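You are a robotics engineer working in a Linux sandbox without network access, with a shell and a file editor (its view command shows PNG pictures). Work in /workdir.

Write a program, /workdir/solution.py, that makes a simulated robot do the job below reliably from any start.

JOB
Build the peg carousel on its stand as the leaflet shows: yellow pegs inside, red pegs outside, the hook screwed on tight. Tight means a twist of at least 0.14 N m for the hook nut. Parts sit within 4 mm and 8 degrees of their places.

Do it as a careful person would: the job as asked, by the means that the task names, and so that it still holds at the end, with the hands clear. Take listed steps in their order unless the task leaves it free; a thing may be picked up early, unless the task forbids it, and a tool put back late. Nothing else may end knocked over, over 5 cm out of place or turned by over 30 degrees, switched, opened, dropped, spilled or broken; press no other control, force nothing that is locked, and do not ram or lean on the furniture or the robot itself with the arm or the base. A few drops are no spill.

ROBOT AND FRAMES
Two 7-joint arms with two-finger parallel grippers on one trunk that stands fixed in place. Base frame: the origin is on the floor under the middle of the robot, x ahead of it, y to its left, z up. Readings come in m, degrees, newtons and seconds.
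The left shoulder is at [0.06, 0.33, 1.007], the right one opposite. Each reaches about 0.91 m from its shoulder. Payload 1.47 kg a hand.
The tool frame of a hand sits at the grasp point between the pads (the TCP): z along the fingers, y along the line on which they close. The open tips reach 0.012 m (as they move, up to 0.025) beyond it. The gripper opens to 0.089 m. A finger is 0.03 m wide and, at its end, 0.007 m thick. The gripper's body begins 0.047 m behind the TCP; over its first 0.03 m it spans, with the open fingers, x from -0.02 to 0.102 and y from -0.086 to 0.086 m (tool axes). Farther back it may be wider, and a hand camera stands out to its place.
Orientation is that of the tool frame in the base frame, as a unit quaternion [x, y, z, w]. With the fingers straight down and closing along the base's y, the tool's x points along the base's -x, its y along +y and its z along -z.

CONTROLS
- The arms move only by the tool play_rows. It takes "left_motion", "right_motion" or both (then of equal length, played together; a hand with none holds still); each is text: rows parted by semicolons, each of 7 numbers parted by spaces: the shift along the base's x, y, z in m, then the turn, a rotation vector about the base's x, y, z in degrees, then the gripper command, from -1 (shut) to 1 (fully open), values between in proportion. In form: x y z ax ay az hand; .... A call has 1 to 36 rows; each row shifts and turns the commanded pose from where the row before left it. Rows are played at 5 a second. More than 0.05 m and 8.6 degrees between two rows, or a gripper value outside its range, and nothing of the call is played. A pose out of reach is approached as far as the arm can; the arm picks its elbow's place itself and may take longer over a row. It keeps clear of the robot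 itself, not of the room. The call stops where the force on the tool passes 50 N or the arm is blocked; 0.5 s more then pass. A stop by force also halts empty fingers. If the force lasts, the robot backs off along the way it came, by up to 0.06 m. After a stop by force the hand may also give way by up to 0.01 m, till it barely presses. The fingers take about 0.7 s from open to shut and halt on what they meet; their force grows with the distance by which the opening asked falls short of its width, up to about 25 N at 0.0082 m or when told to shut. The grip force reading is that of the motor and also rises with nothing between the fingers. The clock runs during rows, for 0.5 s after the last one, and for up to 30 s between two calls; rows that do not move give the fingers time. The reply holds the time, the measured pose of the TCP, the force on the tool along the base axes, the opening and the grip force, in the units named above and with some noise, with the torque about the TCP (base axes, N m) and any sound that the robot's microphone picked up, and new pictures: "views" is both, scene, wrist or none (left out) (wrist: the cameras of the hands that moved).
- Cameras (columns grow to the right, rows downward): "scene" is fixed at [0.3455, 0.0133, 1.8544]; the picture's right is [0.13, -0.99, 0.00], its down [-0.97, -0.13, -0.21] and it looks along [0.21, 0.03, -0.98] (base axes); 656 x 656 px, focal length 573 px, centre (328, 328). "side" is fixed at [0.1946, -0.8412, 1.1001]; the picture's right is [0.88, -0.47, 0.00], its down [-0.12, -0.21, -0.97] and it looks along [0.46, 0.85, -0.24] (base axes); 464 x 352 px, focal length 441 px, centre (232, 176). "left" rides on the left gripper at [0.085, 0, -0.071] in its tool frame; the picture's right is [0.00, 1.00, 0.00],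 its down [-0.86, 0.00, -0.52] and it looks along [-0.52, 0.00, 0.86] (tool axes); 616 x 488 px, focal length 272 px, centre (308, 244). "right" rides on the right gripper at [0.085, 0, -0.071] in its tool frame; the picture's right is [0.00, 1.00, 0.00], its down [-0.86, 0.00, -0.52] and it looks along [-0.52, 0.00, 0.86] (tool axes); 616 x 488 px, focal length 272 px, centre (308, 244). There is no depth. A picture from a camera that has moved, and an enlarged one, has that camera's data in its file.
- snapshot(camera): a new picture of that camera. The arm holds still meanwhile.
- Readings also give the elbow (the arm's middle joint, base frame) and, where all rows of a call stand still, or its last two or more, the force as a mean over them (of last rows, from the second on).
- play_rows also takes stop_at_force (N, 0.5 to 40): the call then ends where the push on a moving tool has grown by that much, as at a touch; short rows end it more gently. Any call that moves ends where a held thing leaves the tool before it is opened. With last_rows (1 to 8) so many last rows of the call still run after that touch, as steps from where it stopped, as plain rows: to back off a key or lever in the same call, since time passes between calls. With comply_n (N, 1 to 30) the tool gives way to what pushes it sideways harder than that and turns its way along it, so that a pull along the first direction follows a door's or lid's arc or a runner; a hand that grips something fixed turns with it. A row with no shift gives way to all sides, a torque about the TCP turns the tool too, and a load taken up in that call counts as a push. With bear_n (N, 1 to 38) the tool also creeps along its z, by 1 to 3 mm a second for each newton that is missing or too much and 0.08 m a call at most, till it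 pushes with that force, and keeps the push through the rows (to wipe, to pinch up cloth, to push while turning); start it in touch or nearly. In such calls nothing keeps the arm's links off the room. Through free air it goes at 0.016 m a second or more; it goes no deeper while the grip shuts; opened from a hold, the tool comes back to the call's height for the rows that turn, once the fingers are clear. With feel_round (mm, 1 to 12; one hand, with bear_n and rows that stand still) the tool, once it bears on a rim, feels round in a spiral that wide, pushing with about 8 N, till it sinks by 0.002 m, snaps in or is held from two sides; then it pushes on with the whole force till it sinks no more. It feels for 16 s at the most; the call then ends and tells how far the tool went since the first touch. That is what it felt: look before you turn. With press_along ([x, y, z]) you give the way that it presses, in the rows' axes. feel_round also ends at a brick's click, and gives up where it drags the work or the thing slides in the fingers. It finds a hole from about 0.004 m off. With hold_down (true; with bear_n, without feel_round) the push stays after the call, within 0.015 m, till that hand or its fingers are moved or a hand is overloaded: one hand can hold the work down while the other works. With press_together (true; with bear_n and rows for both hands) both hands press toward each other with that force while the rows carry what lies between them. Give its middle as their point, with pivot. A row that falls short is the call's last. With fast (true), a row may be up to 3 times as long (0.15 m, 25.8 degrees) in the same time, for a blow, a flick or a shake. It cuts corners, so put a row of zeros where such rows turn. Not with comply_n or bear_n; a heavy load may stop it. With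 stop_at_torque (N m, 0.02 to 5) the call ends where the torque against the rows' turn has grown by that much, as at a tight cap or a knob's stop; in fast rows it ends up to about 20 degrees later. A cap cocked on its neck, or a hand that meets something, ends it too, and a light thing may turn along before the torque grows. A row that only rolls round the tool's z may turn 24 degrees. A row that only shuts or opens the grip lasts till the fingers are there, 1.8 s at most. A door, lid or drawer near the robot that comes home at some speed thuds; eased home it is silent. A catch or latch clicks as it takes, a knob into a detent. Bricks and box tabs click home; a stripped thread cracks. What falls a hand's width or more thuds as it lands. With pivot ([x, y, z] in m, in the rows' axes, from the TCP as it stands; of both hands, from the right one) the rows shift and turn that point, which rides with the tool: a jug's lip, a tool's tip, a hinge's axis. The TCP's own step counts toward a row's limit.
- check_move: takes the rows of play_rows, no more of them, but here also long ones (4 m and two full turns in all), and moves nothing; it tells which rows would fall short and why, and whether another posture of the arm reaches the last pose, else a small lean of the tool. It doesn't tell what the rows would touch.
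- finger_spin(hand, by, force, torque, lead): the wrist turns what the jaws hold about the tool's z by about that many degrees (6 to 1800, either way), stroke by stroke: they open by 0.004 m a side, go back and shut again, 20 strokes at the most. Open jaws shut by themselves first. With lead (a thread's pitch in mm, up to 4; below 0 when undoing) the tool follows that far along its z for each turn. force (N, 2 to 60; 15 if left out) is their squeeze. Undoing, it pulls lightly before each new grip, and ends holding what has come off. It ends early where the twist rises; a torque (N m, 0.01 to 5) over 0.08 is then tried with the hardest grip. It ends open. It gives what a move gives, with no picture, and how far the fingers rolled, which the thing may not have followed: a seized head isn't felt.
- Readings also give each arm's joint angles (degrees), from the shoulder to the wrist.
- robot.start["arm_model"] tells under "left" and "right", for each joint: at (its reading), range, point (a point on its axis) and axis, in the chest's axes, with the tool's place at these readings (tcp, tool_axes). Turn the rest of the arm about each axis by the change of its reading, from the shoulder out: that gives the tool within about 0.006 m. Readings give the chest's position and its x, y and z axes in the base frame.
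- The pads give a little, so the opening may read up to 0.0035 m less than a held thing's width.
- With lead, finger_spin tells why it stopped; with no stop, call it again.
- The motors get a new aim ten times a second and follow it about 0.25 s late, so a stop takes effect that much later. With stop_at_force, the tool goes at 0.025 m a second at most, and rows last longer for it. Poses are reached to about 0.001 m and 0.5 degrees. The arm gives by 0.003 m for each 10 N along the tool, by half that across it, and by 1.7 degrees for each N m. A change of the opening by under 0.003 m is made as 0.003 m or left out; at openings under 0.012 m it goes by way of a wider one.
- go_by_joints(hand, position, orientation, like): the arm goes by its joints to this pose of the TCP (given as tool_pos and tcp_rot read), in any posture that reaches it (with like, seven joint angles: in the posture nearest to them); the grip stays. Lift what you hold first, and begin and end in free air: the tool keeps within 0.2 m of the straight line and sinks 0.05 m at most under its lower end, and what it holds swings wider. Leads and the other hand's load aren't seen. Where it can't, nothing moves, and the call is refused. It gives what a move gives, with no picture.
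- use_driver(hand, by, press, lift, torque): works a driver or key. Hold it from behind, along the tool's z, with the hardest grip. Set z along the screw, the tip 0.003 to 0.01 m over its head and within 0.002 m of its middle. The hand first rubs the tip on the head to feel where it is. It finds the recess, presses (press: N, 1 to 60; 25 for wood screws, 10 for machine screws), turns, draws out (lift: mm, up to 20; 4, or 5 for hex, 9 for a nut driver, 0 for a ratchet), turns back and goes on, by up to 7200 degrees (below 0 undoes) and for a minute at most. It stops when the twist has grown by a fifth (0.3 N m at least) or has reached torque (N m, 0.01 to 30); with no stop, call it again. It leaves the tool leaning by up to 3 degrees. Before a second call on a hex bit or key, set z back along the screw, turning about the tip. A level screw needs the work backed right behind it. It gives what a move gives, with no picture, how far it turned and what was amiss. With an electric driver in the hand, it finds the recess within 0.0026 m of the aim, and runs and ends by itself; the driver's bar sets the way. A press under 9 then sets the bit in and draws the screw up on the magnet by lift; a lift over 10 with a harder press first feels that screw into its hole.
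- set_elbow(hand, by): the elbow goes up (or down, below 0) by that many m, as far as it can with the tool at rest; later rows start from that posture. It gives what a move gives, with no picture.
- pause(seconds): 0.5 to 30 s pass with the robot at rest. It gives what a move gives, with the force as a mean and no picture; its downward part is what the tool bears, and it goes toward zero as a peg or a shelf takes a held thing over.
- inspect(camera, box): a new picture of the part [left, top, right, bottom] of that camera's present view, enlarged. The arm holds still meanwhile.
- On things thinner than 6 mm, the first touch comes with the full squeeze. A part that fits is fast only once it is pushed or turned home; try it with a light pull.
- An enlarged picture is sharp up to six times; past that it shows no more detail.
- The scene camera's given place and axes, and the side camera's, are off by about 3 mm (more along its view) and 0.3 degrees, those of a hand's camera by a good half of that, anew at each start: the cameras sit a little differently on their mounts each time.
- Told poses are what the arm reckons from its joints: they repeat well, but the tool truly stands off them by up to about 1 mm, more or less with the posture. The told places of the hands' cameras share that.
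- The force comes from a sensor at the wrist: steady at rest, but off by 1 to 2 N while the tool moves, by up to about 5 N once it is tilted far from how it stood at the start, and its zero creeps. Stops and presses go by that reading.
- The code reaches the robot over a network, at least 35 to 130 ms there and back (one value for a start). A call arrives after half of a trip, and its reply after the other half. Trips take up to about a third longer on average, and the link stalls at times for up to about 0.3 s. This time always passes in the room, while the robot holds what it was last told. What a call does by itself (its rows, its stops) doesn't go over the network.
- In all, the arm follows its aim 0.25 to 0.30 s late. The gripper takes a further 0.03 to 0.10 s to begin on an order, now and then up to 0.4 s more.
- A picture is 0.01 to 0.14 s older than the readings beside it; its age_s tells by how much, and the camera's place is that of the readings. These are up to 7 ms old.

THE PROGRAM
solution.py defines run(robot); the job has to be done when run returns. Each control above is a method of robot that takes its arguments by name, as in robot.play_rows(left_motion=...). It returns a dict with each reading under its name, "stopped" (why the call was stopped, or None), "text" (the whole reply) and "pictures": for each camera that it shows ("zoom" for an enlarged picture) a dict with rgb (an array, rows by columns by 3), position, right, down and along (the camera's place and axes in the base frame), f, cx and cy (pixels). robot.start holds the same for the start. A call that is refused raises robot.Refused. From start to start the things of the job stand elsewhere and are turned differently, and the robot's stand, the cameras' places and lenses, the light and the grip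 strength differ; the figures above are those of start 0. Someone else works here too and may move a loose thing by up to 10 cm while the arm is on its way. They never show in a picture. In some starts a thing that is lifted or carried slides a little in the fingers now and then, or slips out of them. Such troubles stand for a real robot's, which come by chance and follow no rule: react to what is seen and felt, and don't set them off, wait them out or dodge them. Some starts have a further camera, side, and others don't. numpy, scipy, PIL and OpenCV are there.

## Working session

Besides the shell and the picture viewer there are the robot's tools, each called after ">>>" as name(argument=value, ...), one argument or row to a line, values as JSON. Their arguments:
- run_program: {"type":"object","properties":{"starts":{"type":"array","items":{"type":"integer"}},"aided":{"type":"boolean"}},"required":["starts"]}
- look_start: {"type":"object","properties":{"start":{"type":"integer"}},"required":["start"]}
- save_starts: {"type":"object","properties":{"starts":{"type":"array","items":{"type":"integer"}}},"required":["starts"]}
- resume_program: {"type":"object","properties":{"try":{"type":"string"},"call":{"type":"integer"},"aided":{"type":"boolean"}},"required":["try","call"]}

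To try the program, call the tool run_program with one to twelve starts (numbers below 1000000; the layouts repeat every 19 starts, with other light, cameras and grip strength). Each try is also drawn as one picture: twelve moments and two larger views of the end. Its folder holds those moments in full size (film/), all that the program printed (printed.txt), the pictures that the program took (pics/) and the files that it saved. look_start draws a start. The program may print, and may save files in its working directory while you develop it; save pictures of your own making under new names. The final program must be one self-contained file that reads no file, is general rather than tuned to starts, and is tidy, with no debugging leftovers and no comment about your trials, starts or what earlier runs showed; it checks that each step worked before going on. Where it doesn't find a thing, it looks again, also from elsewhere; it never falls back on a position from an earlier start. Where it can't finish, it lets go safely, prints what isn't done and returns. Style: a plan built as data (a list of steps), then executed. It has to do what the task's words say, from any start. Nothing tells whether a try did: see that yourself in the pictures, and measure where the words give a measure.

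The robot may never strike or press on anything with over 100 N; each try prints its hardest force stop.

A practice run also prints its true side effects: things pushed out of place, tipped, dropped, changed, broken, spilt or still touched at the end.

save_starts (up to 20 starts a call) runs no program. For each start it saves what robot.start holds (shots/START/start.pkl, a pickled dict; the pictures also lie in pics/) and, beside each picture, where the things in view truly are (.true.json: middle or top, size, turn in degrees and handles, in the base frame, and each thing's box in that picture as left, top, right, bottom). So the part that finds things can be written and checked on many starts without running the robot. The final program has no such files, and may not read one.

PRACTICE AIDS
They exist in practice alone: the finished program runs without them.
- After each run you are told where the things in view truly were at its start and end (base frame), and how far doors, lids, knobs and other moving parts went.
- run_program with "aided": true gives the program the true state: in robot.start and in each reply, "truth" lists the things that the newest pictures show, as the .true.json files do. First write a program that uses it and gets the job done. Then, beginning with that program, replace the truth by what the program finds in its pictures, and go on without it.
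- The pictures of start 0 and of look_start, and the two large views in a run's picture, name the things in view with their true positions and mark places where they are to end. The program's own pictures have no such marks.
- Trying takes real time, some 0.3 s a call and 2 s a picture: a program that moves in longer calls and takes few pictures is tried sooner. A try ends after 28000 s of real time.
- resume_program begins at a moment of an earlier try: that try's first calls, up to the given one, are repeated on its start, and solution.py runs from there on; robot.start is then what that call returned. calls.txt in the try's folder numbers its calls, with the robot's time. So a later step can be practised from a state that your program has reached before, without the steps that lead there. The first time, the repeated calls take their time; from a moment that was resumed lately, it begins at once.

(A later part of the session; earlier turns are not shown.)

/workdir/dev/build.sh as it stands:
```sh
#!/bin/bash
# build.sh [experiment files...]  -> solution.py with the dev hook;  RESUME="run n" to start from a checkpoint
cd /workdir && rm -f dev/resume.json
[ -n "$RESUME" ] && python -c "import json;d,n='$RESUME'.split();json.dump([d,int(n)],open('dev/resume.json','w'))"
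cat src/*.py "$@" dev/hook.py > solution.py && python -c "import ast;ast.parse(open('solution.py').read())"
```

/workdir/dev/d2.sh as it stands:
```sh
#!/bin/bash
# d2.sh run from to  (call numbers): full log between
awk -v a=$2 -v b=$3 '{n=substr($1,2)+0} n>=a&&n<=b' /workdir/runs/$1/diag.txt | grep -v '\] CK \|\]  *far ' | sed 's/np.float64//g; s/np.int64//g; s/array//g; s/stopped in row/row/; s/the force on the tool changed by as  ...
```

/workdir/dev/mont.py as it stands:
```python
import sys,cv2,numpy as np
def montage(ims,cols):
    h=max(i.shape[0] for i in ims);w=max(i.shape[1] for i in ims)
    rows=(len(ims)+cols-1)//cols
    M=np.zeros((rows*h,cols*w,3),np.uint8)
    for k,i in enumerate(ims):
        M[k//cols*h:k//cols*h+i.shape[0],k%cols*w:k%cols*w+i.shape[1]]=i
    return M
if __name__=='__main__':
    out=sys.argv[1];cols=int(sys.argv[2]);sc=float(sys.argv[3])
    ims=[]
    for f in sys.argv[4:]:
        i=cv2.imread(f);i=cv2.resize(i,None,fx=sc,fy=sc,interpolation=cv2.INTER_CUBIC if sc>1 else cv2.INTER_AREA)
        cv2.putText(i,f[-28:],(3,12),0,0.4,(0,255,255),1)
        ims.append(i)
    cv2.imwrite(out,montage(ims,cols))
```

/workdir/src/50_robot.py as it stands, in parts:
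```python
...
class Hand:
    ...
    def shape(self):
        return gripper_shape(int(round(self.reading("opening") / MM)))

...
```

View /workdir/dev/m1.png

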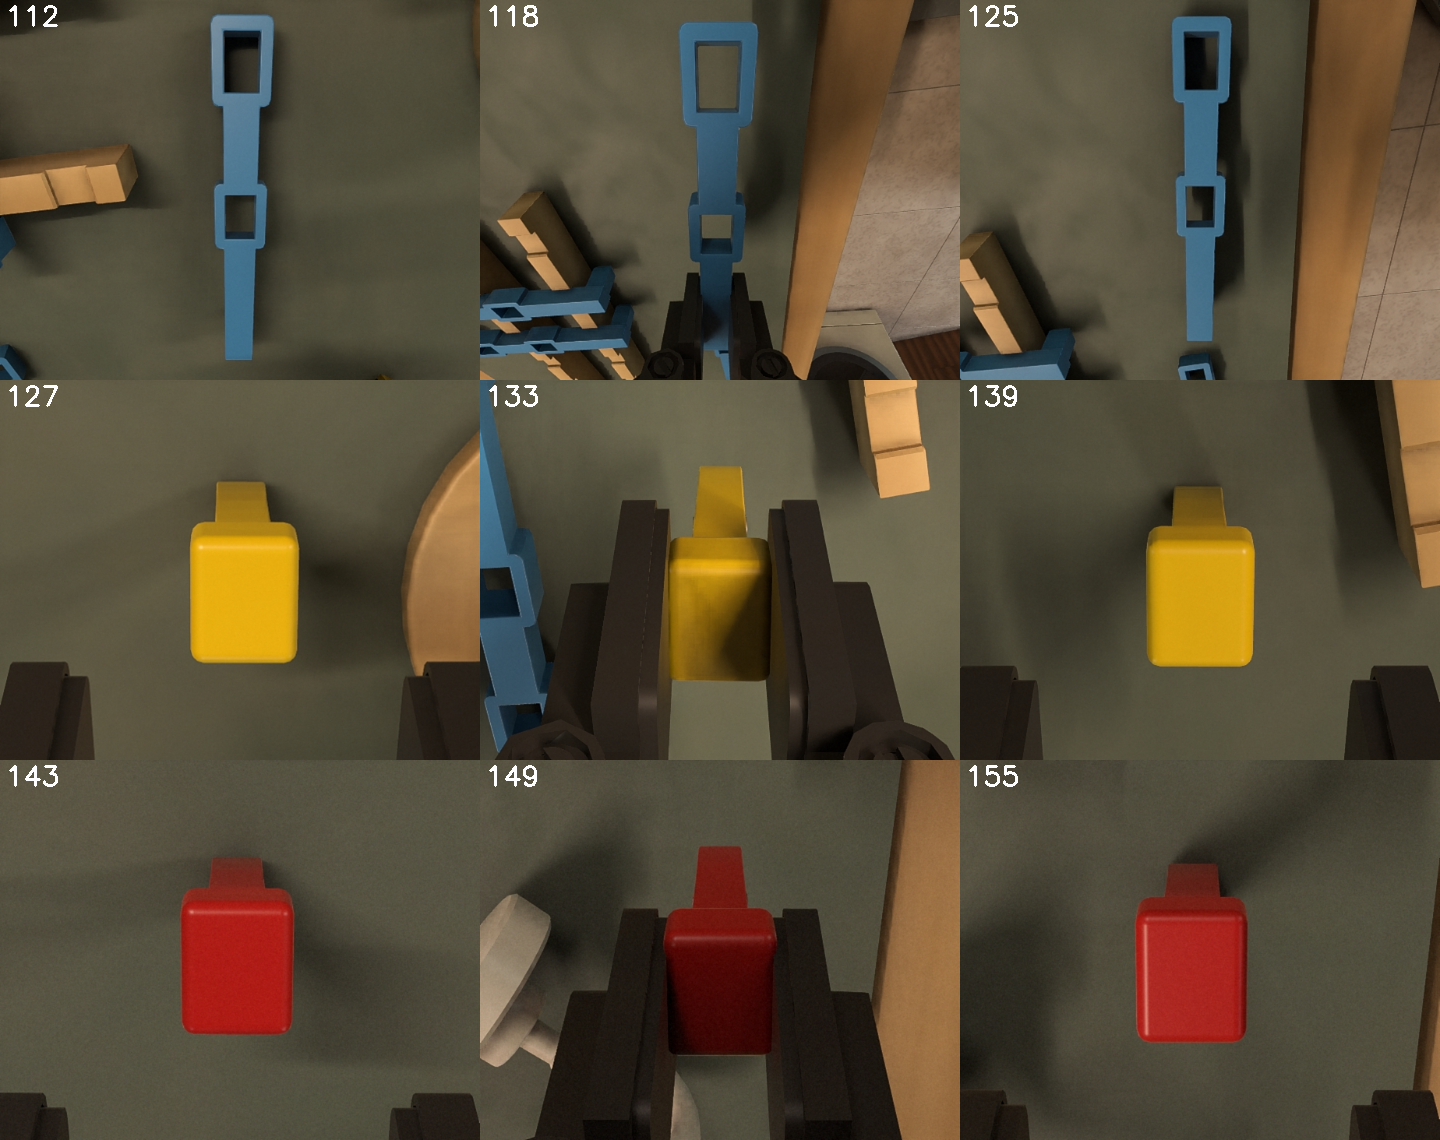

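```bash
cd /workdir && cat src/70_site.py; awk '$2>2600 && $2<3300' runs/055_start175/calls.txt | awk '{if($4==p){c++}else{if(p)printf "%s x%d | ", first, c; first=$1" "$2" "substr($4,1,2); c=1}; p=$4}'
```

```text
# ---------------------------------------------------------------- what is where

class Site:
    """The robot at the bench, with what it knows of the loose parts and of the carousel so far."""

    def __init__(self, robot):
        self.rig = Rig(robot)
        self.hands = list(self.rig.hands.values())
        self.bench, self.loose, self.missed, self.doubted = None, [], self.rig.missed, []
        self.surveys = self.setbacks = 0
        self.hub = Seat(HUBS, None, np.eye(4))
        self.arm_seats = arms = [Seat(ARMS, self.hub, slot) for slot in SLOTS]
        self.groups = {"every other slot": arms[::2], "the slots between": arms[1::2],
                       "the stud": [Seat(HOOKS, self.hub, pose(None, (0, 0, 0.012)))],
                       "the inner holes": [Seat(YELLOW_PEGS, arm, pose(None, (0.054, 0, 0.012))) for arm in arms],
                       "the outer holes": [Seat(RED_PEGS, arm, pose(None, (0.100, 0, 0.012))) for arm in arms]}
        self.seats = [seat for group in self.groups.values() for seat in group]

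    @property
    def parts(self):
        return self.loose + [seat.part for seat in self.seats if seat.part]

    @property
    def spokes(self):
        """Points that span the carousel's arms."""
        return carry(self.bench.hub, prism(circle(130, 12), [12]) * MM)

    def others(self, *parts):
        """All known bodies but these parts."""
        left_out = [part.kind.shape for part in parts if part.kind is HUBS]
        return [body for body in self.bench.bodies if body[0] not in left_out] + [p.body for p in self.parts if p not in parts]

    def clutter(self, *without):
        return Clutter(self.others(*without), self.bench.ground)

    def airspace(self, hand):
        """What a travelling hand keeps clear of: also the other hand and any part that is not where it was."""
        load = [hand.other.load.body] if hand.other.load else []
        return Clutter(self.others() + hand.other.bodies + load, self.bench.above_loose)

    def go(self, hand, goal, opening=None):
        """Travels to the goal; where no straight way suits the arm, by way of its rest."""
        if hand.route(goal, self.airspace(hand)) is None:
            self.retire(hand)
            above = raised(goal, max(0, self.bench.mat[2, 3] + 0.27 - goal[2, 3]))
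            if hand.route(goal, self.airspace(hand)) is None and np.isfinite(hand.chain.solve(above[None], 3)[1][0]):
                hand.swing(above)
        hand.travel(goal, self.airspace(hand), opening)

    def retire(self, hand):
        """Takes a hand to its rest, where it hides nothing and is in nobody's way."""
        if np.linalg.norm(hand.tool[:3, 3] - hand.rest[:3, 3]) < 0.01:
            return
        if self.bench and hand.route(hand.rest, self.airspace(hand)):
            hand.travel(hand.rest, self.airspace(hand))
        elif self.bench:
            hand.move(raised(hand.tool, max(0.0, self.bench.mat[2, 3] + 0.27 - hand.tool[2, 3])))
        if abs(hand.reading("joint angles") - hand.chain.solve(hand.rest[None])[0][0]).max() > 25 and not hand.swing(hand.rest):
            hand.move(pose(hand.tool[:3, :3], blend(hand.tool, hand.rest, 0.5)[:3, 3]))
            hand.swing(hand.rest)

    def watch(self, hand, target, azimuth, elevation, distance):
        """Brings the hand's camera to look at the target; tells whether it could."""
        self.retire(hand.other)
        goal = hand.vantage(target, way(side_of(hand.name) * azimuth, elevation), distance, self.airspace(hand))
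        if goal is not None:
            with suppress(Setback):
                self.go(hand, goal, FULL_OPENING)
                return True
        return False

    def find_bench(self):
        """Finds the hub and the mat, and on them and on the finger pads how the cameras sit."""
        if self.hub.part:
            return
        cameras = [self.rig.scene, *(hand.camera for hand in self.hands)]
        for camera in cameras:
            camera.mount.offset = np.eye(4)
        for camera in cameras[:1] + cameras:
            view = camera.take(camera.whole().centre, 1)
            hub, likeness = spot(HUB_FACE, "light", view, (0.62, 0, 0.82), (0.25, 0.35), range(0, 60, 6))
            if likeness > 0.55:
                break
        else:
            raise Setback("the hub is not in sight")
        mat = spot(BARE_MAT, "mat", view, hub[:3, 3] - UP * HUB_HEIGHT, (0.1, 0.1), np.arange(-6, 7, 1.5))[0]
        self.bench = Bench(hub, mat)
        wide, close = [view], self.rig.scene.look(carry(hub, HUB.corners))
        for hand, (azimuth, elevation, distance) in itertools.product(self.hands, ((170, 62, 0.33), (110, 55, 0.19))):
            if self.watch(hand, hub[:3, 3], azimuth - 15 * (self.setbacks % 3), elevation, distance):
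                wide.append(hand.camera.take(hand.camera.whole().centre, 1))
                close += hand.camera.look(carry(hub, HUB.corners), 0.004)
        for view in wide[::-1]:
            view.balance(self.bench.grid(range(-150, 151, 20), range(-420, 421, 20)))
        self.bench = measured_bench(self.bench, close, wide, [view for view in wide if view.mount is not cameras[0].mount])
        self.hub.part = Part(HUBS, self.bench.hub)

    def refit(self, part, views, reaches=(2, 1, 0, 0), **options):
        """Measures a known part anew; tells whether the views bear it out."""
        found = fit(part.kind.shape, part.kind.colour, part.pose, views, self.others(part), reaches, **options)
        part.score = found.score
        if found.score > 0.4:
            part.pose = found.pose
        return found.score > 0.4

    def about_hub(self, degrees):
        axis = pose(None, self.bench.hub[:3, 3])
        return axis @ pose(turn(degrees)) @ inverse(axis)

    def follow(self, part, found):
        """Notes how the carousel has turned on its stand, or shifted by more than a camera errs, from one part of it."""
        shift = (found - part.pose)[:3, 3] * (1, 1, 0)
        shift *= part.kind is HUBS and np.linalg.norm(shift) > 3 * MM
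        moved = shifted(self.about_hub(heading(found[:3, 0] @ part.pose[:3, :3])), shift)
        self.bench = Bench(shifted(self.bench.hub, shift), self.bench.mat)
        for seat in (self.hub, *self.seats):
            if seat.part:
                seat.part.pose = moved @ seat.part.pose

    def sight(self, host, views, loads):
        """The fit of the hub or of one of its arms; if it is sure, the carousel is taken to be where it shows it."""
        prior, fits = stiffness(1.5 * MM, (0.7, 1, 2) if host.kind is ARMS else (0.2, 0.2, 2)), []
        for wide, yaw in itertools.product(((), (7, 5, 4)), (0, 2.5, -2.5, 5, -5)):
            fits.append(fit(host.kind.shape, host.kind.colour, self.about_hub(yaw) @ host.pose, views,
                            self.others(host) + loads, (*wide, 3, 2, 1, 0, 0, 0), prior, doubt=0.1 * MM))
            if fits[-1].score > 0.75 or fits[-1].expected < 35:
                break
        best = max(fits, key=lambda f: f.score)
        log("   host", [round(f.score, 2) for f in fits], best.expected, tw(host.pose, best.pose))
        if best.sure:
            self.follow(host, best.pose)
        return best

    def tipped(self, toward, degrees):
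        """The hub's pose when the carousel has tipped toward a point, over the rim on which it stands."""
        hub = self.hub.part.pose
        out = unit((toward - hub[:3, 3]) * (1, 1, 0))
        rim = pose(None, hub[:3, 3] + 0.02 * out - 0.035 * UP)
        return rim @ pose(spin(np.cross(UP, out) * np.radians(degrees))) @ inverse(rim) @ hub

    def sight_carousel(self, views):
        """The hub's pose as the views have its six arms, fitted as one, if they show them."""
        hub, others = self.hub.part.pose, self.others(*(seat.part for seat in self.arm_seats))
        guesses = [self.about_hub(yaw) @ hub for yaw in (0, -4, 4)] + [self.tipped(seat.pose[:3, 3], 6) for seat in self.arm_seats]
        fits = [fit(STAR, "blue", T, views, others, (10, 7, 5, 4, 3, 2, 1, 1, 0, 0), stiffness(3 * MM, 3), doubt=0.1 * MM) for T in guesses]
        best = max(fits, key=lambda f: f.merit)
        log("   star", [round(f.score, 2) for f in fits], best.expected, tw(self.hub.part.pose, best.pose))
        _FITS.append((STAR, best, others)); shot("star")
        return best.pose if best.score > 0.25 and best.expected > 300 else None

    def glance(self, hand):
        """A picture of the carousel past the hand's load."""
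        view = hand.camera.look(self.spokes)[0]
        view.blockers.append(hand.load.body)
        return view

    def moved_share(self, before, after, moved):
        """How much of the way to another pose of its hub the carousel has gone between two glances; NaN if unseen."""
        hub, seated = self.hub.part.pose, [seat.part for seat in self.seats if seat.part]
        points = np.vstack([visible_edges(*part.body, before, self.others(part), 2)[0] for part in seated])
        points = (points[:, None] + np.vstack([np.eye(3), -np.eye(3)]) * MM).reshape(-1, 3)
        shares = np.linspace(0, 1, 5)
        places = [carry(blend(hub, moved, share) @ inverse(hub), points) for share in shares]
        seen = after.shows(places[0]) & after.shows(places[-1])
        if seen.sum() < 100:
            return np.nan

        def colours(view, at):
            return sample(cv2.GaussianBlur(view.rgb, (0, 0), 1.5), view.project(at[seen])[0][None])

        unlike = [abs(colours(after, at) - colours(before, points)).mean() for at in places]
        log("   unlike", np.round(unlike, 1), seen.sum())
        return shares[np.argmin(unlike)]

    def lacking(self, kind):
        return kind.count - sum(part.kind is kind for part in self.parts)

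    def look_around(self, point):
        """Pictures of the table about a point, from three sides."""
        hand = self.rig.hands["left" if point[1] > 0 else "right"]
        ring = carry(pose(None, point), box(range(-240, 241, 30), range(-270, 271, 30), (0, 60)) * MM)
        ring = ring[self.bench.over_table(ring) & ~self.bench.by_leaflet(ring)]
        views = []
        for azimuth, elevation in ((100, 50), (175, 62), (-100, 50)):
            if self.watch(hand, point, azimuth + 25 * ((self.surveys + 1) % 3 - 1), elevation, 0.36):
                views += hand.camera.look(ring, tiles=2)
        return views

    def survey(self):
        """Checks the known loose parts from above, and looks around until all the others are found."""
        for hand in self.hands:
            self.retire(hand)
        above = self.rig.scene.look(self.bench.grid(range(-207, 231, 40), range(-510, 511, 40), (-9, 60)), tiles=3)
        steady = stiffness(0.5 * MM, 0.5)
        for part in list(self.loose):
            seen = fit(part.kind.shape, part.kind.colour, part.pose, above, self.others(part), (2, 1, 0, 0), steady)
            if seen.expected > 15 and seen.score < 0.45:
                self.lose(part)
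        halves, ends = list(self.bench.grid([0], (270, -270))), list(self.bench.grid((-90, 90), (100, -100)))
        missed = [np.r_[point[:2].clip(halves[1][:2] - 0.13, halves[0][:2] + 0.13), halves[0][2]] for point in self.missed]
        views = list(above)
        for points in (missed[:2], halves, None, ends[:2], ends[2:]):
            doubtful = [part for part in self.loose if part.score < SURE]
            if not doubtful and not any(map(self.lacking, KINDS)):
                break
            points = [part.middle for part in doubtful[:2]] if points is None else points
            views += [view for point in points for view in self.look_around(point)]
            if points:
                self.search(views)
        self.missed.clear()
        self.surveys += 1
        if any(map(self.lacking, KINDS)) and self.setbacks < 2:
            raise Setback("not all the parts are in sight")

    def search(self, views):
        """Finds the lacking parts in the views: first in the seats at which one went missing, then anywhere."""
        self.loose = [part for part in self.loose if part.score >= SURE]
        for seat in self.seats:
            if not seat.part and self.lacking(seat.kind) and any(np.linalg.norm(point - seat.pose[:3, 3]) < 0.06 for point in self.missed):
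                best = best_fit(seat.kind, [raised(seat.pose @ twin, 4 * MM) for twin in seat.kind.twins], views, self.others())
                log("   in seat?", seat.kind.name, round(best.score, 2), best.expected, np.round(seat.misfit(best.pose), 3))
                if best.sure and seat.holds(best.pose):
                    seat.part = Part(seat.kind, best.pose, best.score)
        found = []
        for kind in filter(self.lacking, KINDS):
            found += find_parts(kind, views, self.bench, self.others())[:self.lacking(kind)]
            self.loose += [part for part in found if part.kind is kind]
        for part in found:
            self.refit(part, views)
        for part, seat in itertools.product(found, self.seats):
            if seat.kind is part.kind and not seat.part and seat.holds(part.pose):
                seat.part = part
                self.loose.remove(part)

    def lose(self, part):
        """Forgets where a part is, but not where to look for it first."""
        self.missed.append(part.middle)
        self.loose = [other for other in self.loose if other is not part]
1801 2602.5 pl x1 | 1802 2602.5 in x4 | 1806 2606.8 pl x1 | 1807 2608.6 go x1 | 1808 2612.7 pl x1 | 1809 2612.8 in x4 | 1813 2616.8 pl x1 | 1814 2616.8 in x4 | 1818 2622.1 pl x1 | 1819 2622.2 in x4 | 1823 2634.3 pl x1 | 1824 2635.7 go x1 | 1825 2639.9 pl x1 | 1826 2640.0 in x4 | 1830 2644.2 pl x1 | 1831 2644.3 in x4 | 1835 2649.2 pl x1 | 1836 2649.2 in x4 | 1840 2653.6 pl x1 | 1841 2655.1 go x1 | 1842 2659.1 pl x1 | 1843 2659.2 in x4 | 1847 2663.5 pl x1 | 1848 2663.5 in x4 | 1852 2668.4 pl x1 | 1853 2668.4 in x4 | 1857 2678.5 pl x1 | 1858 2682.1 go x1 | 1859 2686.2 pl x1 | 1860 2686.3 in x4 | 1864 2690.5 pl x1 | 1865 2690.6 in x4 | 1869 2692.8 pl x1 | 1870 2692.9 in x4 | 1874 2697.3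 pl x1 | 1875 2698.7 go x1 | 1876 2702.8 pl x1 | 1877 2702.9 in x4 | 1881 2707.3 pl x1 | 1882 2707.5 in x4 | 1886 2709.8 pl x1 | 1887 2709.8 in x4 | 1891 2724.7 pl x1 | 1892 2726.3 go x1 | 1893 2731.3 pl x1 | 1894 2731.4 in x1 | 1895 2732.9 pl x5 | 1900 2741.8 in x1 | 1901 2743.1 pl x2 | 1903 2744.3 in x1 | 1904 2746.2 pl x1 | 1905 2746.2 in x1 | 1906 2749.1 pl x1 | 1907 2749.1 in x1 | 1908 2750.2 pl x2 | 1910 2752.4 in x1 | 1911 2757.2 pl x7 | 1918 2773.2 in x1 | 1919 2778.0 pl x2 | 1921 2782.9 in x1 | 1922 2791.3 pl x2 | 1924 2795.8 in x1 | 1925 2802.5 pl x2 | 1927 2807.8 in x1 | 1928 2809.2 pl x5 | 1933 2819.2 in x1 | 1934 2820.4 pl x2 | 1936 2821.7 in x1 | 1937 2823.5 pl x1 | 1938 2823.6 in x1 | 1939 2826.4 pl x1 | 1940 2826.5 in x1 | 1941 2827.6 pl x2 | 1943 2829.7 in x1 | 1944 2833.4 pl x7 | 1951 2849.0 in x1 | 1952 2856.4 pl x2 | 1954 2859.5 in x1 | 1955 2861.0 pl x5 | 1960 2869.7 in x1 | 1961 2871.1 pl x2 | 1963 2872.3 in x1 | 1964 2874.2 pl x1 | 1965 2874.2 in x1 | 1966 2877.0 pl x1 | 1967 2877.1 in x1 | 1968 2878.2 pl x2 | 1970 2880.2 in x1 | 1971 2883.6 pl x8 | 1979 2900.2 in x1 | 1980 2907.2 pl x2 | 1982 2909.9 in x1 | 1983 2911.3 pl x5 | 1988 2920.7 in x1 | 1989 2921.9 pl x4 | 1993 2924.8 in x1 | 1994 2926.6 pl x1 | 1995 2926.7 in x1 | 1996 2929.6 pl x1 | 1997 2929.7 in x1 | 1998 2930.8 pl x2 | 2000 2932.8 in x1 | 2001 2938.4 pl x6 | 2007 2953.2 in x1 | 2008 2957.5 pl x2 | 2010 2962.7 in x1 | 2011 2970.4 pl x1 | 2012 2970.4 in x1 | 2013 2975.6 pl x1 | 2014 2977.5 go x1 | 2015 2981.1 pl x1 | 2016 2981.2 in x1 | 2017 2982.6 pl x5 | 2022 2992.4 in x1 | 2023 2993.7 pl x2 | 2025 2995.0 in x1 | 2026 2996.8 pl x1 | 2027 2996.8 in x1 | 2028 2999.7 pl x1 | 2029 2999.8 in x1 | 2030 3000.9 pl x2 | 2032 3003.0 in x1 | 2033 3009.1 pl x6 | 2039 3023.2 in x1 | 2040 3028.0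 pl x2 | 2042 3034.0 go x1 | 2043 3038.7 pl x1 | 2044 3038.7 in x1 | 2045 3042.7 pl x1 | 2046 3042.8 in x1 | 2047 3050.1 pl x1 | 2048 3050.2 in x8 | 2056 3055.1 pl x1 | 2057 3055.2 in x4 | 2061 3059.5 pl x1 | 2062 3059.5 in x4 | 2066 3064.0 pl x1 | 2067 3064.2 in x4 | 2071 3068.1 pl x1 | 2072 3069.6 go x1 | 2073 3074.1 pl x1 | 2074 3074.1 in x4 | 2078 3078.4 pl x1 | 2079 3078.4 in x4 | 2083 3083.3 pl x1 | 2084 3083.3 in x4 | 2088 3091.6 pl x1 | 2089 3093.2 go x1 | 2090 3097.7 pl x1 | 2091 3097.7 in x4 | 2095 3102.0 pl x1 | 2096 3102.0 in x4 | 2100 3106.5 pl x1 | 2101 3106.5 in x4 | 2105 3110.8 pl x1 | 2106 3114.8 go x1 | 2107 3119.3 pl x1 | 2108 3119.3 in x4 | 2112 3124.0 pl x1 | 2113 3124.1 in x4 | 2117 3128.2 pl x1 | 2118 3128.2 in x4 | 2122 3138.5 pl x1 | 2123 3142.6 go x1 | 2124 3147.1 pl x1 | 2125 3147.2 in x4 | 2129 3151.4 pl x1 | 2130 3151.5 in x4 | 2134 3153.3 pl x1 | 2135 3153.4 in x4 | 2139 3157.8 pl x1 | 2140 3159.2 go x1 | 2141 3163.7 pl x1 | 2142 3163.7 in x4 | 2146 3168.2 pl x1 | 2147 3168.2 in x4 | 2151 3170.7 pl x1 | 2152 3170.8 in x4 | 2156 3183.8 pl x1 | 2157 3185.1 go x1 | 2158 3190.0 pl x1 | 2159 3190.0 in x1 | 2160 3193.4 pl x1 | 2161 3193.4 in x1 | 2162 3200.8 pl x1 | 2163 3200.8 in x8 | 2171 3204.6 pl x1 | 2172 3204.6 in x4 | 2176 3207.7 pl x1 | 2177 3207.7 in x4 | 2181 3215.6 pl x1 | 2182 3215.6 in x4 | 2186 3220.3 pl x2 | 2188 3223.6 in x4 | 2192 3226.7 pl x1 | 2193 3226.7 in x4 | 2197 3234.9 pl x1 | 2198 3234.9 in x4 | 2202 3245.5 pl x2 | 2204 3248.8 in x4 | 2208 3251.8 pl x1 | 2209 3251.9 in x4 | 2213 3259.8 pl x1 | 2214 3259.8 in x4 | 2218 3264.5 pl x1 | 2219 3265.9 go x1 | 2220 3269.4 pl x1 | 2221 3269.4 in x4 | 2225 3272.5 pl x1 | 2226 3272.5 in x4 | 2230 3280.6 pl x1 | 2231 3280.7 in x4 | 2235 3293.5 pl x1 | 2236 3294.9 go x1 | 2237 3298.9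 pl x1 | 
```

```bash
cd /workdir && python - <<'E'
import cv2,glob,numpy as np
fs=sorted(glob.glob('runs/055_start175/film/*.png'))
ims=[cv2.imread(f) for f in fs];print(ims[0].shape)
h,w=ims[0].shape[:2]
out=[]
for k in (1,2,3,4,5,9):
    c=cv2.resize(ims[k][int(.3*h):int(.93*h),int(.35*w):int(.98*w)],(520,520),interpolation=cv2.INTER_CUBIC);cv2.putText(c,fs[k].split('/')[-1],(5,25),0,.8,(255,255,255),2);out.append(c)
cv2.imwrite('dev/m1.png',np.vstack([np.hstack(out[:3]),np.hstack(out[3:])]))
E
```

```text
(400, 640, 3)
```

View /workdir/dev/m1.png

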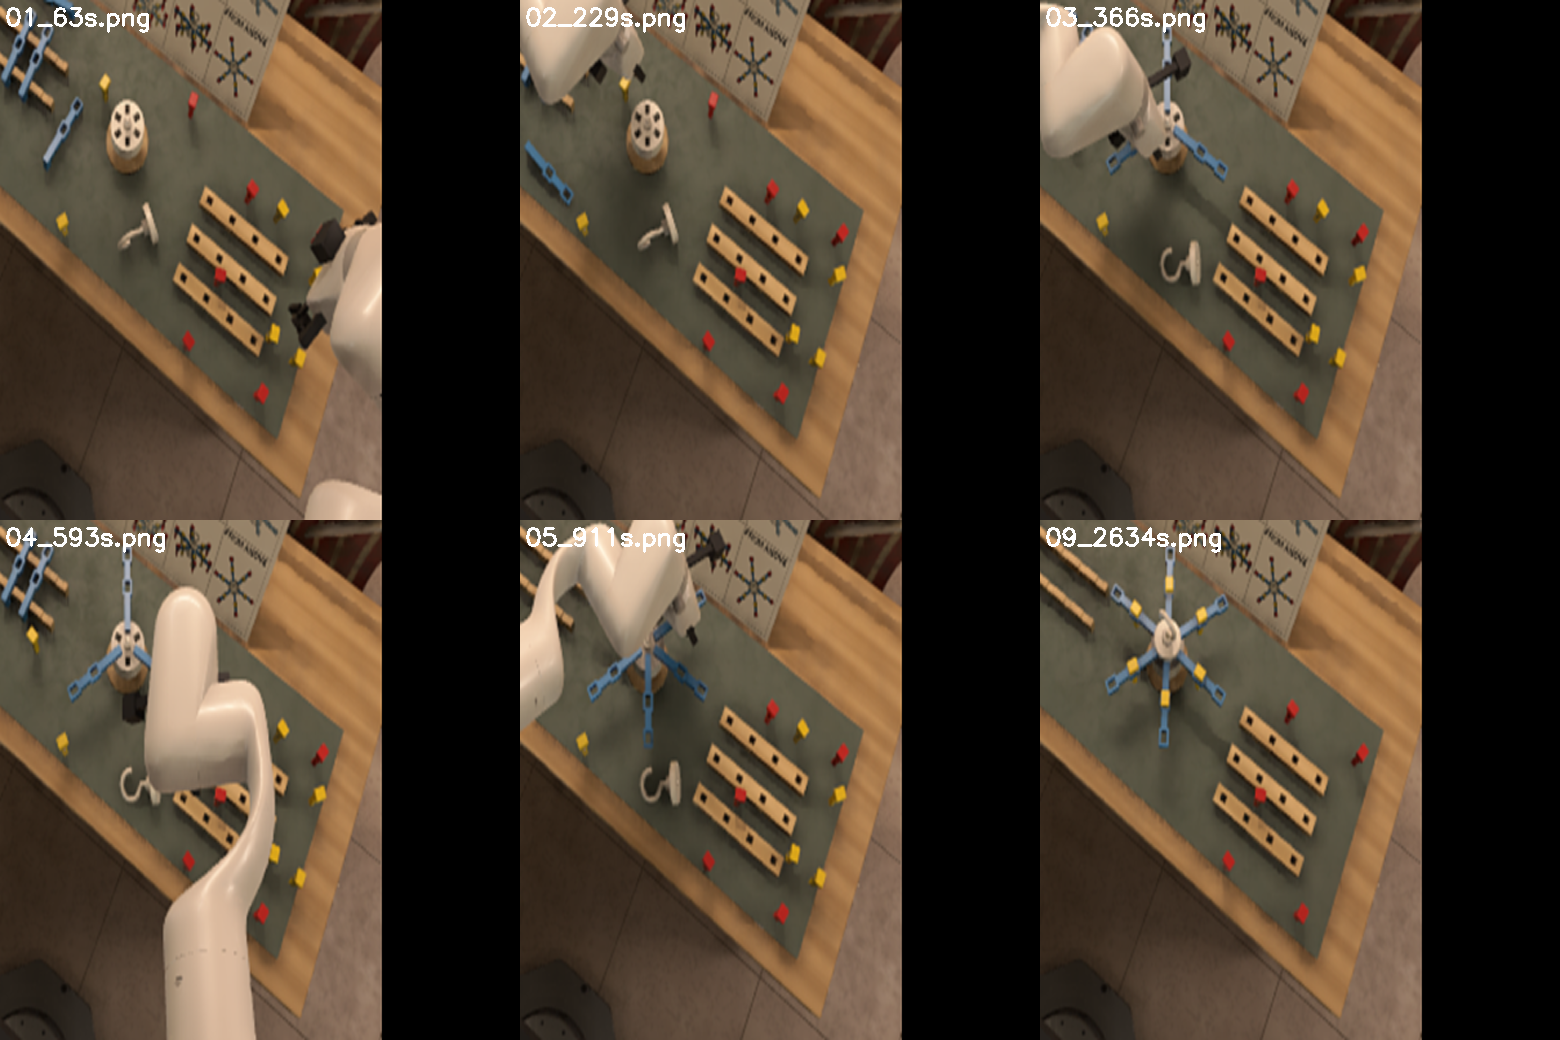

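```bash
cd /workdir && echo "SETBACKS_IN_A_ROW = 3" > dev/x18.py && dev/build.sh dev/x18.py && echo built
```

```text
built
```

>>> run_program(
  starts=[177],
  aided=true,
)

```text
start 177: the program ran to its end; ended at 1733 s after 914 calls; force stops 0; side effects: none; picture: runs/056_start177/film.png
truly, at the start (base frame, m): carousel arm middle [0.625, 0.34, 0.768], turned 0.0 degrees; hanging peg middle [0.647, -0.46, 0.779], turned -24.0 degrees; hanging peg middle [0.733, -0.345, 0.779], turned 9.0 degrees; carousel arm middle [0.735, 0.209, 0.756], turned 101.0 degrees; hanging peg middle [0.495, -0.102, 0.779], turned -11.0 degrees; hanging peg middle [0.737, -0.302, 0.779], turned -159.0 degrees; carousel arm middle [0.538, 0.229, 0.77], turned -27.0 degrees; hanging peg middle [0.459, -0.345, 0.779], turned 99.0 degrees; hanging peg middle [0.737, -0.213, 0.779], turned 27.0 degrees; carousel arm middle [0.552, 0.285, 0.769], turned 1.0 degrees; hanging peg middle [0.469, -0.297, 0.779], turned 81.0 degrees; hanging peg middle [0.508, -0.47, 0.779], turned -118.0 degrees; carousel arm middle [0.625, 0.164, 0.768], turned 0.0 degrees; hanging peg middle [0.541, -0.213, 0.779], turned -20.0 degrees; hanging peg middle [0.735, -0.41, 0.779], turned -57.0 degrees; carousel arm middle [0.609, 0.075, 0.758], turned 53.0 degrees
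truly, at the end (base frame, m): carousel arm middle [0.692, -0.101, 0.815], turned -34.0 degrees; hanging peg middle [0.563, -0.094, 0.811], turned 27.0 degrees; hanging peg middle [0.521, -0.116, 0.811], turned 26.0 degrees; carousel arm middle [0.627, -0.134, 0.815], turned -93.0 degrees; hanging peg middle [0.634, 0.017, 0.811], turned -92.0 degrees; hanging peg middle [0.739, -0.004, 0.811], turned 28.0 degrees; carousel arm middle [0.564, -0.094, 0.815], turned -153.0 degrees; hanging peg middle [0.698, -0.025, 0.811], turned 32.0 degrees; hanging peg middle [0.635, 0.063, 0.811], turned 91.0 degrees; carousel arm middle [0.697, -0.026, 0.815], turned 27.0 degrees; hanging peg middle [0.626, -0.136, 0.811], turned -94.0 degrees; hanging peg middle [0.732, -0.127, 0.811], turned -37.0 degrees; carousel arm middle [0.567, -0.02, 0.815], turned 148.0 degrees; hanging peg middle [0.566, -0.019, 0.811], turned 147.0 degrees; hanging peg middle [0.624, -0.182, 0.811], turned 91.0 degrees; carousel arm middle [0.633, 0.015, 0.815], turned 88.0 degrees
Setback: the fingers were stopped short of the arm.
Setback: the fingers have no room at the yellow peg.
The carousel is built.
real 3706 s, cpu 339 s, calls 915
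```

```bash
cd /workdir; nproc; dev/d2.sh 056_start177 0 150 220; grep -n "stop:" runs/056_start177/diag.txt | head -40 | cut -c1-200; cat dev/common.py
```

```text
2
3 level
19 bench [ 0.6308 -0.0588 0.8183] [30.4 0. 0. ] [-0.0203 0.006 -0.069 ]
30 look around [0.609 0.217 0.749]
45 look around [ 0.612 -0.323 0.749]
62 look around [ 0.697 -0.326 0.754]
77 survey arm[64, 79, 80, 81, 93, 94] yellow peg[78, 81, 81, 84, 87, 95] red peg[81, 90, 91, 95, 97, 98] hook[94]
77 park arm [0.574 0.036 0.759]
80 refit arm 0.98 201 [-0.3 0.4 -2.1 -0.3 -0.2 -0.2]
82 stop: row 7 (left hand): force
83 SETBACK in close_in : the fingers were stopped short of the arm
84 level
84 bench [ 0.6308 -0.0588 0.8183] [30.4 0. 0. ] [-0.0203 0.006 -0.069 ]
93 look around [0.609 0.075 0.749]
108 look around [ 0.696 -0.327 0.749]
125 survey arm[79, 80, 81, 82, 93, 94] yellow peg[73, 81, 81, 84, 87, 95] red peg[81, 90, 91, 95, 97, 98] hook[94]
125 park arm [ 0.566 -0.003 0.757]
129 refit arm 0.97 200 [-0.8 -0.3 -0.5 -0. -0. -0.7]
132 seized 12.2 [0. 0. 0.2] 24.7
135 in hand 0.94 [-1.7 0.5 -0.3 0.3 0.5 0.1]
137 lowered, left -1.3 [-0.1 0.1 1.1] [ 0.03 -0.01 0.01]
140 refit arm 0.94 211 [-0. -0.4 -0.1 1.5 -0.3 0.7]
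140 plan ('arm', ([0.746, 0.16 , 0.77 ]), ([102., 10., -0.]), 'l [12, 0, 6] ax1 f1 p0 op14 lean10 c0.2', '->', -90, 'l [12, 0, 6] ax1 f1 p0 op12 lean0 c1.3', []) 2.3s
142 refit arm 0.97 283 [-0.5 -0.3 0.4 -0.1 -0.3 -0.1]
145 seized 12.2 [ 0. -0.1 0.7] 24.8
148 in hand 0.83 [-1.5 0.3 -0.3 -0.7 0.6 -0.1]
148 host [0.97] 171 [-0.1 -1.1 -0.6 0. 0. 0. ]
149 lined up 0.97 [ 1. 0.4 -0.6 -0. 0. 0. ] left [-0.1 -0.3 27.2 0.2 0.1 0.2]
11:[82 157]    stop: stopped in row 7 (left hand): the force on the tool changed by as much as was asked; the commanded pose now lies on the row's line, as far along as th
53:[171 305]    stop: stopped in row 12 (left hand): the force on the tool changed by as much as was asked; the commanded pose now lies on the row's line, as far along as t
94:[259 458]    stop: stopped in row 12 (right hand): the force on the tool changed by as much as was asked; the commanded pose now lies on the row's line, as far along as 
134:[320 562]    stop: stopped in row 12 (left hand): the force on the tool changed by as much as was asked; the commanded pose now lies on the row's line, as far along as t
162:[379 651]    stop: stopped in row 8 (right hand): the force on the tool changed by as much as was asked; the commanded pose now lies on the row's line, as far along as t
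180:[433 790]    stop: stopped in row 21 (right hand): the torque grew by the amount asked; the commanded pose is now the measured one
import sys,glob,json,pickle,os,time
for _f in sorted(glob.glob('/workdir/src/*.py')): exec(compile(open(_f).read(),_f,'exec'))
sys.path.insert(0,'/workdir/dev')
from mont import montage
np.set_printoptions(precision=4,suppress=True,linewidth=170)
def picture(f):
    j=json.load(open(f[:-4]+'.json'));j['rgb']=cv2.imread(f)[...,::-1].copy();return j
def draw(view,items,sc=1,im=None):
    im=cv2.resize(view.rgb[...,::-1].astype('u1'),None,fx=sc,fy=sc,interpolation=cv2.INTER_CUBIC) if im is None else im
    for shape,T,*rest in items:
        w,n,o=visible_edges(shape,T,view,rest[0] if rest else (),1)
        for p,k in zip(view.project(w)[0],o): cv2.circle(im,tuple(((p*sc-.5)*16).astype(int)),12,(0,255,0) if k else (255,0,255),-1,cv2.LINE_AA,4)
    return im
def ypr(T): return np.round(Rotation.from_matrix(T[:3,:3]).as_euler('ZYX',degrees=True),2)
def readlog(d):
    L=[];f=open(d+'/log.pk','rb')
    while True:
        try: L.append(pickle.load(f))
        except EOFError: return L
class Fake:
    class Refused(Exception): pass
    def __init__(s,start): s.start=start
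def decode(p): return dict(p,rgb=cv2.imdecode(p['rgb'],1))
def load_views(d,lo=0,hi=10**9):
    L=readlog(d);rig=Rig(Fake(L[0][3]));V=[]
    for n,name,k,rep,t in L[1:]:
        if n>hi: break
        rig.readings.update(rep)
        if name=='inspect' and n>=lo:
            cam=rig.scene if k['camera']=='scene' else rig.hands[k['camera']].camera
            v=View(decode(rep['pictures']['zoom']),cam.mount,rig.blockers(cam.name));v.cam=cam.name;v.n=n;v.zoom=v.f/cam.first['f'];V.append(v)
    return rig,V
_h=open('/workdir/dev/hook.py').read()
exec(_h[_h.index('def tw('):_h.index('def save(')]+_h[_h.index('def restore('):_h.index('def _wrap(')])
def job_at(run,n):
    d=glob.glob('/workdir/runs/'+run+'*')[0];L=readlog(d);j=Job(Fake(L[0][3]))
    for m,name,k,rep,t in L[1:]:
        if m<=n: j.rig.readings.update(rep)
    c=max(int(os.path.basename(f)[:-3]) for f in glob.glob(d+'/ck/*') if int(os.path.basename(f)[:-3])<=n)
    restore(j,pickle.load(open(d+'/ck/%d.pk'%c,'rb')));return j
class Replay:
    """returns the logged replies in order, whatever is asked"""
    class Refused(Exception): pass
    def __init__(s,run,first=1):
        s.L=readlog(glob.glob('/workdir/runs/'+run)[0]);s.start=s.L[0][3];s.k=first
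    def __getattr__(s,name):
        def f(**k):
            while s.L[s.k][1]!=name and name in('inspect',) or name=='inspect' and s.L[s.k][2]['camera']!=k['camera']: s.k+=1
            if s.L[s.k][1]!=name: return {'stopped':None}
            rep=dict(s.L[s.k][3]);s.k+=1
            if 'pictures' in rep: rep['pictures']={c:decode(p) for c,p in rep['pictures'].items()}
            return rep
        return f
def log(*a): pass
def shot(*a): pass
_FITS=[]
def mm(T): return (twist_between(np.eye(4),T)*[1e3,1e3,1e3,57.3,57.3,57.3]).round(2)
```

```bash
cd /workdir && cat runs/055_start177/calls.txt | awk '$1>60 {if($4==p){c++}else{if(p)printf "%s x%d | ", first, c; first=$1" "$2" "substr($4,1,2); c=1}; p=$4}'; echo; cat src/66_planner.py | sed -n 1,150p
```

```text
61 68.6 in x1 | 62 102.6 pl x2 | 64 107.1 in x1 | 65 108.6 pl x4 | 69 116.7 in x9 | 78 121.8 pl x1 | 79 121.8 in x4 | 83 126.3 pl x1 | 84 126.4 in x4 | 88 130.8 pl x1 | 89 130.8 in x4 | 93 135.2 pl x1 | 94 139.4 go x1 | 95 143.9 pl x1 | 96 143.9 in x4 | 100 148.1 pl x1 | 101 148.2 in x4 | 105 153.1 pl x1 | 106 153.1 in x4 | 110 168.1 pl x1 | 111 169.6 go x1 | 112 174.0 pl x1 | 113 174.1 in x1 | 114 175.6 pl x4 | 118 183.6 in x9 | 127 188.1 pl x1 | 128 188.1 in x4 | 132 190.9 pl x1 | 133 190.9 in x4 | 137 198.6 pl x1 | 138 198.7 in x4 | 142 209.6 pl x1 | 143 209.7 in x1 | 144 211.2 pl x4 | 148 219.2 in x9 | 157 224.4 pl x1 | 158 224.4 in x4 | 162 228.7 pl x1 | 163 228.8 in x4 | 167 233.6 pl x1 | 168 233.6 in x4 | 172 248.2 pl x1 | 173 248.2 in x1 | 174 249.7 pl x4 | 178 258.7 go x1 | 179 258.8 in x9 | 188 264.0 pl x1 | 189 264.0 in x4 | 193 268.5 pl x1 | 194 268.5 in x4 | 198 272.9 pl x1 | 199 273.0 in x4 | 203 280.1 pl x1 | 204 280.1 in x4 | 208 284.5 pl x1 | 209 284.5 in x4 | 213 288.9 pl x1 | 214 288.9 in x4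 | 218 322.9 pl x1 | 219 323.0 in x1 | 220 324.5 pl x4 | 224 335.5 go x1 | 225 335.6 in x9 | 234 340.0 pl x1 | 235 340.1 in x4 | 239 342.7 pl x1 | 240 342.7 in x4 | 244 350.4 pl x1 | 245 350.4 in x4 | 249 362.9 pl x2 | 251 367.5 in x1 | 252 369.0 pl x4 | 256 377.2 in x9 | 265 382.0 pl x1 | 266 382.1 in x4 | 270 386.3 pl x1 | 271 386.3 in x4 | 275 391.1 pl x1 | 276 391.1 in x4 | 280 403.2 pl x1 | 281 403.3 in x1 | 282 404.7 pl x4 | 286 413.8 go x1 | 287 413.9 in x9 | 296 419.1 pl x1 | 297 419.1 in x4 | 301 423.5 pl x1 | 302 423.5 in x4 | 306 427.9 pl x1 | 307 428.0 in x4 | 311 439.6 pl x1 | 312 439.6 in x1 | 313 441.1 pl x4 | 


# ---------------------------------------------------------------- planning a part's way

MOUTH = prism(circle(14, 8)[:-1], [3]) * MM
STRAIGHT_UP = (np.zeros(3),)
SLIDES = (*STRAIGHT_UP, *(turn(a)[:, 0] * d + UP * 2 * MM for d in (0.02, 0.04, 0.07) for a in range(0, 360, 30)))


def way_out(T, slide):
    """Poses on the way of something that slides from pose T and is then lifted."""
    shares = np.linspace(0, 1, 1 + round(np.linalg.norm(slide) / 0.01))[1:]
    return [shifted(T, slide * share) for share in shares] + [raised(shifted(T, slide), d) for d in (0.012, 0.025, 0.045, 0.06, HOVER)]


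@dataclass(eq=False)
class Hold:
    """A hand on a part at a station: the fingers, opened to so many mm, come from or go so far along back."""
    station: object
    grip: Grip
    tool: np.ndarray
    opening: int
    back: np.ndarray
    far: float
    slide: np.ndarray
    cost: float

    @property
    def hand(self):
        return self.station.hand


class Station:
    """The ways in which one hand can hold a part where it lies or is to go; target is that part or seat.

    With a cant the pads meet the part askew by so many degrees, and square it up as they shut.
    Slides are the ways along which the part has room to be drawn out before it is lifted.
    """

    def __init__(self, hand, target, at, clutter, extra=0.0, grips=None, cant=0, slides=STRAIGHT_UP):
        at = raised(at, max(0, -clutter.headroom(target.kind.shape, at)))
        self.hand, self.target, self.pose, self.clutter, self.cant, self.slides = hand, target, at, clutter, cant, slides
        self.grips, self.holds, askew = grips or target.kind.grips, {}, turn(roll=cant)
        self.tools = np.array([at @ inverse(grip.pose) @ pose(askew, grip.touch - askew @ grip.touch) for grip in self.grips])
        leans = np.degrees(np.arccos(-self.tools[:, 2, 2].clip(-1, 1)))
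        self.rough = np.where(leans < 70, extra + (leans / 40) ** 2 + [grip.cost for grip in self.grips], np.inf)
        if isinstance(target, Seat):
            self.rough += [seating_cost(target.kind, grip) for grip in self.grips]
        possible = np.isfinite(self.rough)
        joints, awkward = hand.chain.solve(self.tools[possible])
        self.rough[possible] += awkward
        if isinstance(target, Seat) and target.kind is HOOKS:
            self.rough[possible] += ramp(hand.chain.roll(joints), 25 - ROLL, 85 - ROLL) * 3

    @cached_property
    def with_part(self):
        return self.clutter.plus((self.target.kind.shape, self.pose))

    def hold(self, index):
        """The hold with this grip, or None if the fingers have no room."""
        if index not in self.holds:
            self.holds[index] = self.find_hold(self.grips[index], self.tools[index], self.rough[index])
        return self.holds[index]

    def find_hold(self, grip, tool, cost):
        shut = gripper_shape(grip.width)
        headroom = self.clutter.headroom(shut, tool)
        if headroom < 1.2 * MM or self.clutter.spacing(shut, tool, 2 * MM) < 1.2 * MM:
            return None
        widest = self.with_part.spacing(gripper_shape(grip.width + 14), tool, 7 * MM)
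        opening = grip.width + int(np.clip(7.5 + widest / MM, 4, 14))
        shape = gripper_shape(opening)
        upward = unit(UP - tool[:3, 1] * tool[2, 1])
        ways = [self.way_in(shape, tool, back) for back in (upward, -tool[:3, 2])[:1 + (upward @ tool[:3, 2] > -0.99)]]
        room, back, far = max(ways, key=lambda option: option[0] + option[1][2] * MM)
        for slide in self.slides if room >= MM else ():
            if apart(self.clutter, [(shut, T) for T in way_out(tool, slide)], 3 * MM if slide.any() else MM):
                room = min(room, *(self.clutter.spacing(shut, T, 7 * MM) for T in way_out(tool, slide)[::2]))
                break
        else:
            return None
        if isinstance(self.target, Seat):
            hovers = [shifted(tool, back * 0.02), raised(tool, self.target.kind.entry + 0.008)]
        else:
            hovers = [shifted(tool, back * far), shifted(tool, slide), shifted(tool, slide + UP * 0.05)]
        if not self.hand.reaches(hovers, 4).all():
            return None
        cost += 4 * ramp(room, 6 * MM, 0) ** 2 + 0.5 * ramp(headroom, 3 * MM, 1 * MM) + 20 * (np.linalg.norm(slide) + far - HOVER)
        cost += 5 * ramp(self.clutter.berths.spacing(shape, tool, 4.5 * MM), 4.5 * MM, 0)
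        if isinstance(self.target, Seat):
            cost += 3 * self.clutter.hidden((hovers[1] @ HAND_CAMERA)[:3, 3], carry(self.target.pose, MOUTH)).mean()
        return Hold(self, grip, tool, opening, back, far, slide, cost)

    def way_in(self, opened, tool, back):
        """The room that the open fingers have along back, and from how far out they can come down from above."""
        room = 7 * MM
        for far in (0, 0.012, 0.027, 0.05, HOVER, 0.095, 0.115, 0.135):
            hover = shifted(tool, back * far)
            room = min(room, self.with_part.spacing(opened, hover, 7 * MM))
            if room < MM or far >= HOVER and apart(self.with_part, [(opened, raised(hover, d)) for d in (0.02, 0.05)], 4 * MM):
                return room, back, far
        return 0, back, far

    def ranked(self):
        return np.argsort(self.rough)[:np.isfinite(self.rough).sum()]


def seating_cost(kind, grip):
    """What speaks against pushing a part into its seat with this grip."""
    (_, _, z), axis, flip, pitch = grip.family
    if kind is HOOKS:
        return 0 if z > 50 and pitch == 0 and grip.offset == (0, 18) else np.inf
    if kind is ARMS:
        return max(0, within(grip.pose, grip.touch)[0] / 0.009 - 1) + 2 * (flip < 0) if axis == Y else np.inf
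    return 1.0 * (axis != Y) + 0.5 * (20 < pitch < 70) if z > 0 else np.inf


def best_holds(stations, count):
    """The best holds at these stations, one of each family at the most."""
    options = sorted(((s.rough[k], n, k) for n, s in enumerate(stations) for k in s.ranked()))
    best = {}
    for rough, number, index in options:
        station = stations[number]
        family = number, station.grips[index].family
        if family in best and best[family].cost <= rough:
            continue
        if len(best) >= count and sorted(hold.cost for hold in best.values())[count - 1] <= rough:
            break
        hold = station.hold(index)
        if hold and (family not in best or hold.cost < best[family].cost):
            best[family] = hold
    return sorted(best.values(), key=lambda hold: hold.cost)[:count]


@dataclass(eq=False)
class Pass:
    """A part goes, at this pose, to the taker's grip."""
    pose: np.ndarray
    taker: Hand
    grip: Grip
    cost: float


@dataclass(eq=False)
class Transfer:
    pick: Hold
    place: Hold
    passes: tuple = ()

    @property
```

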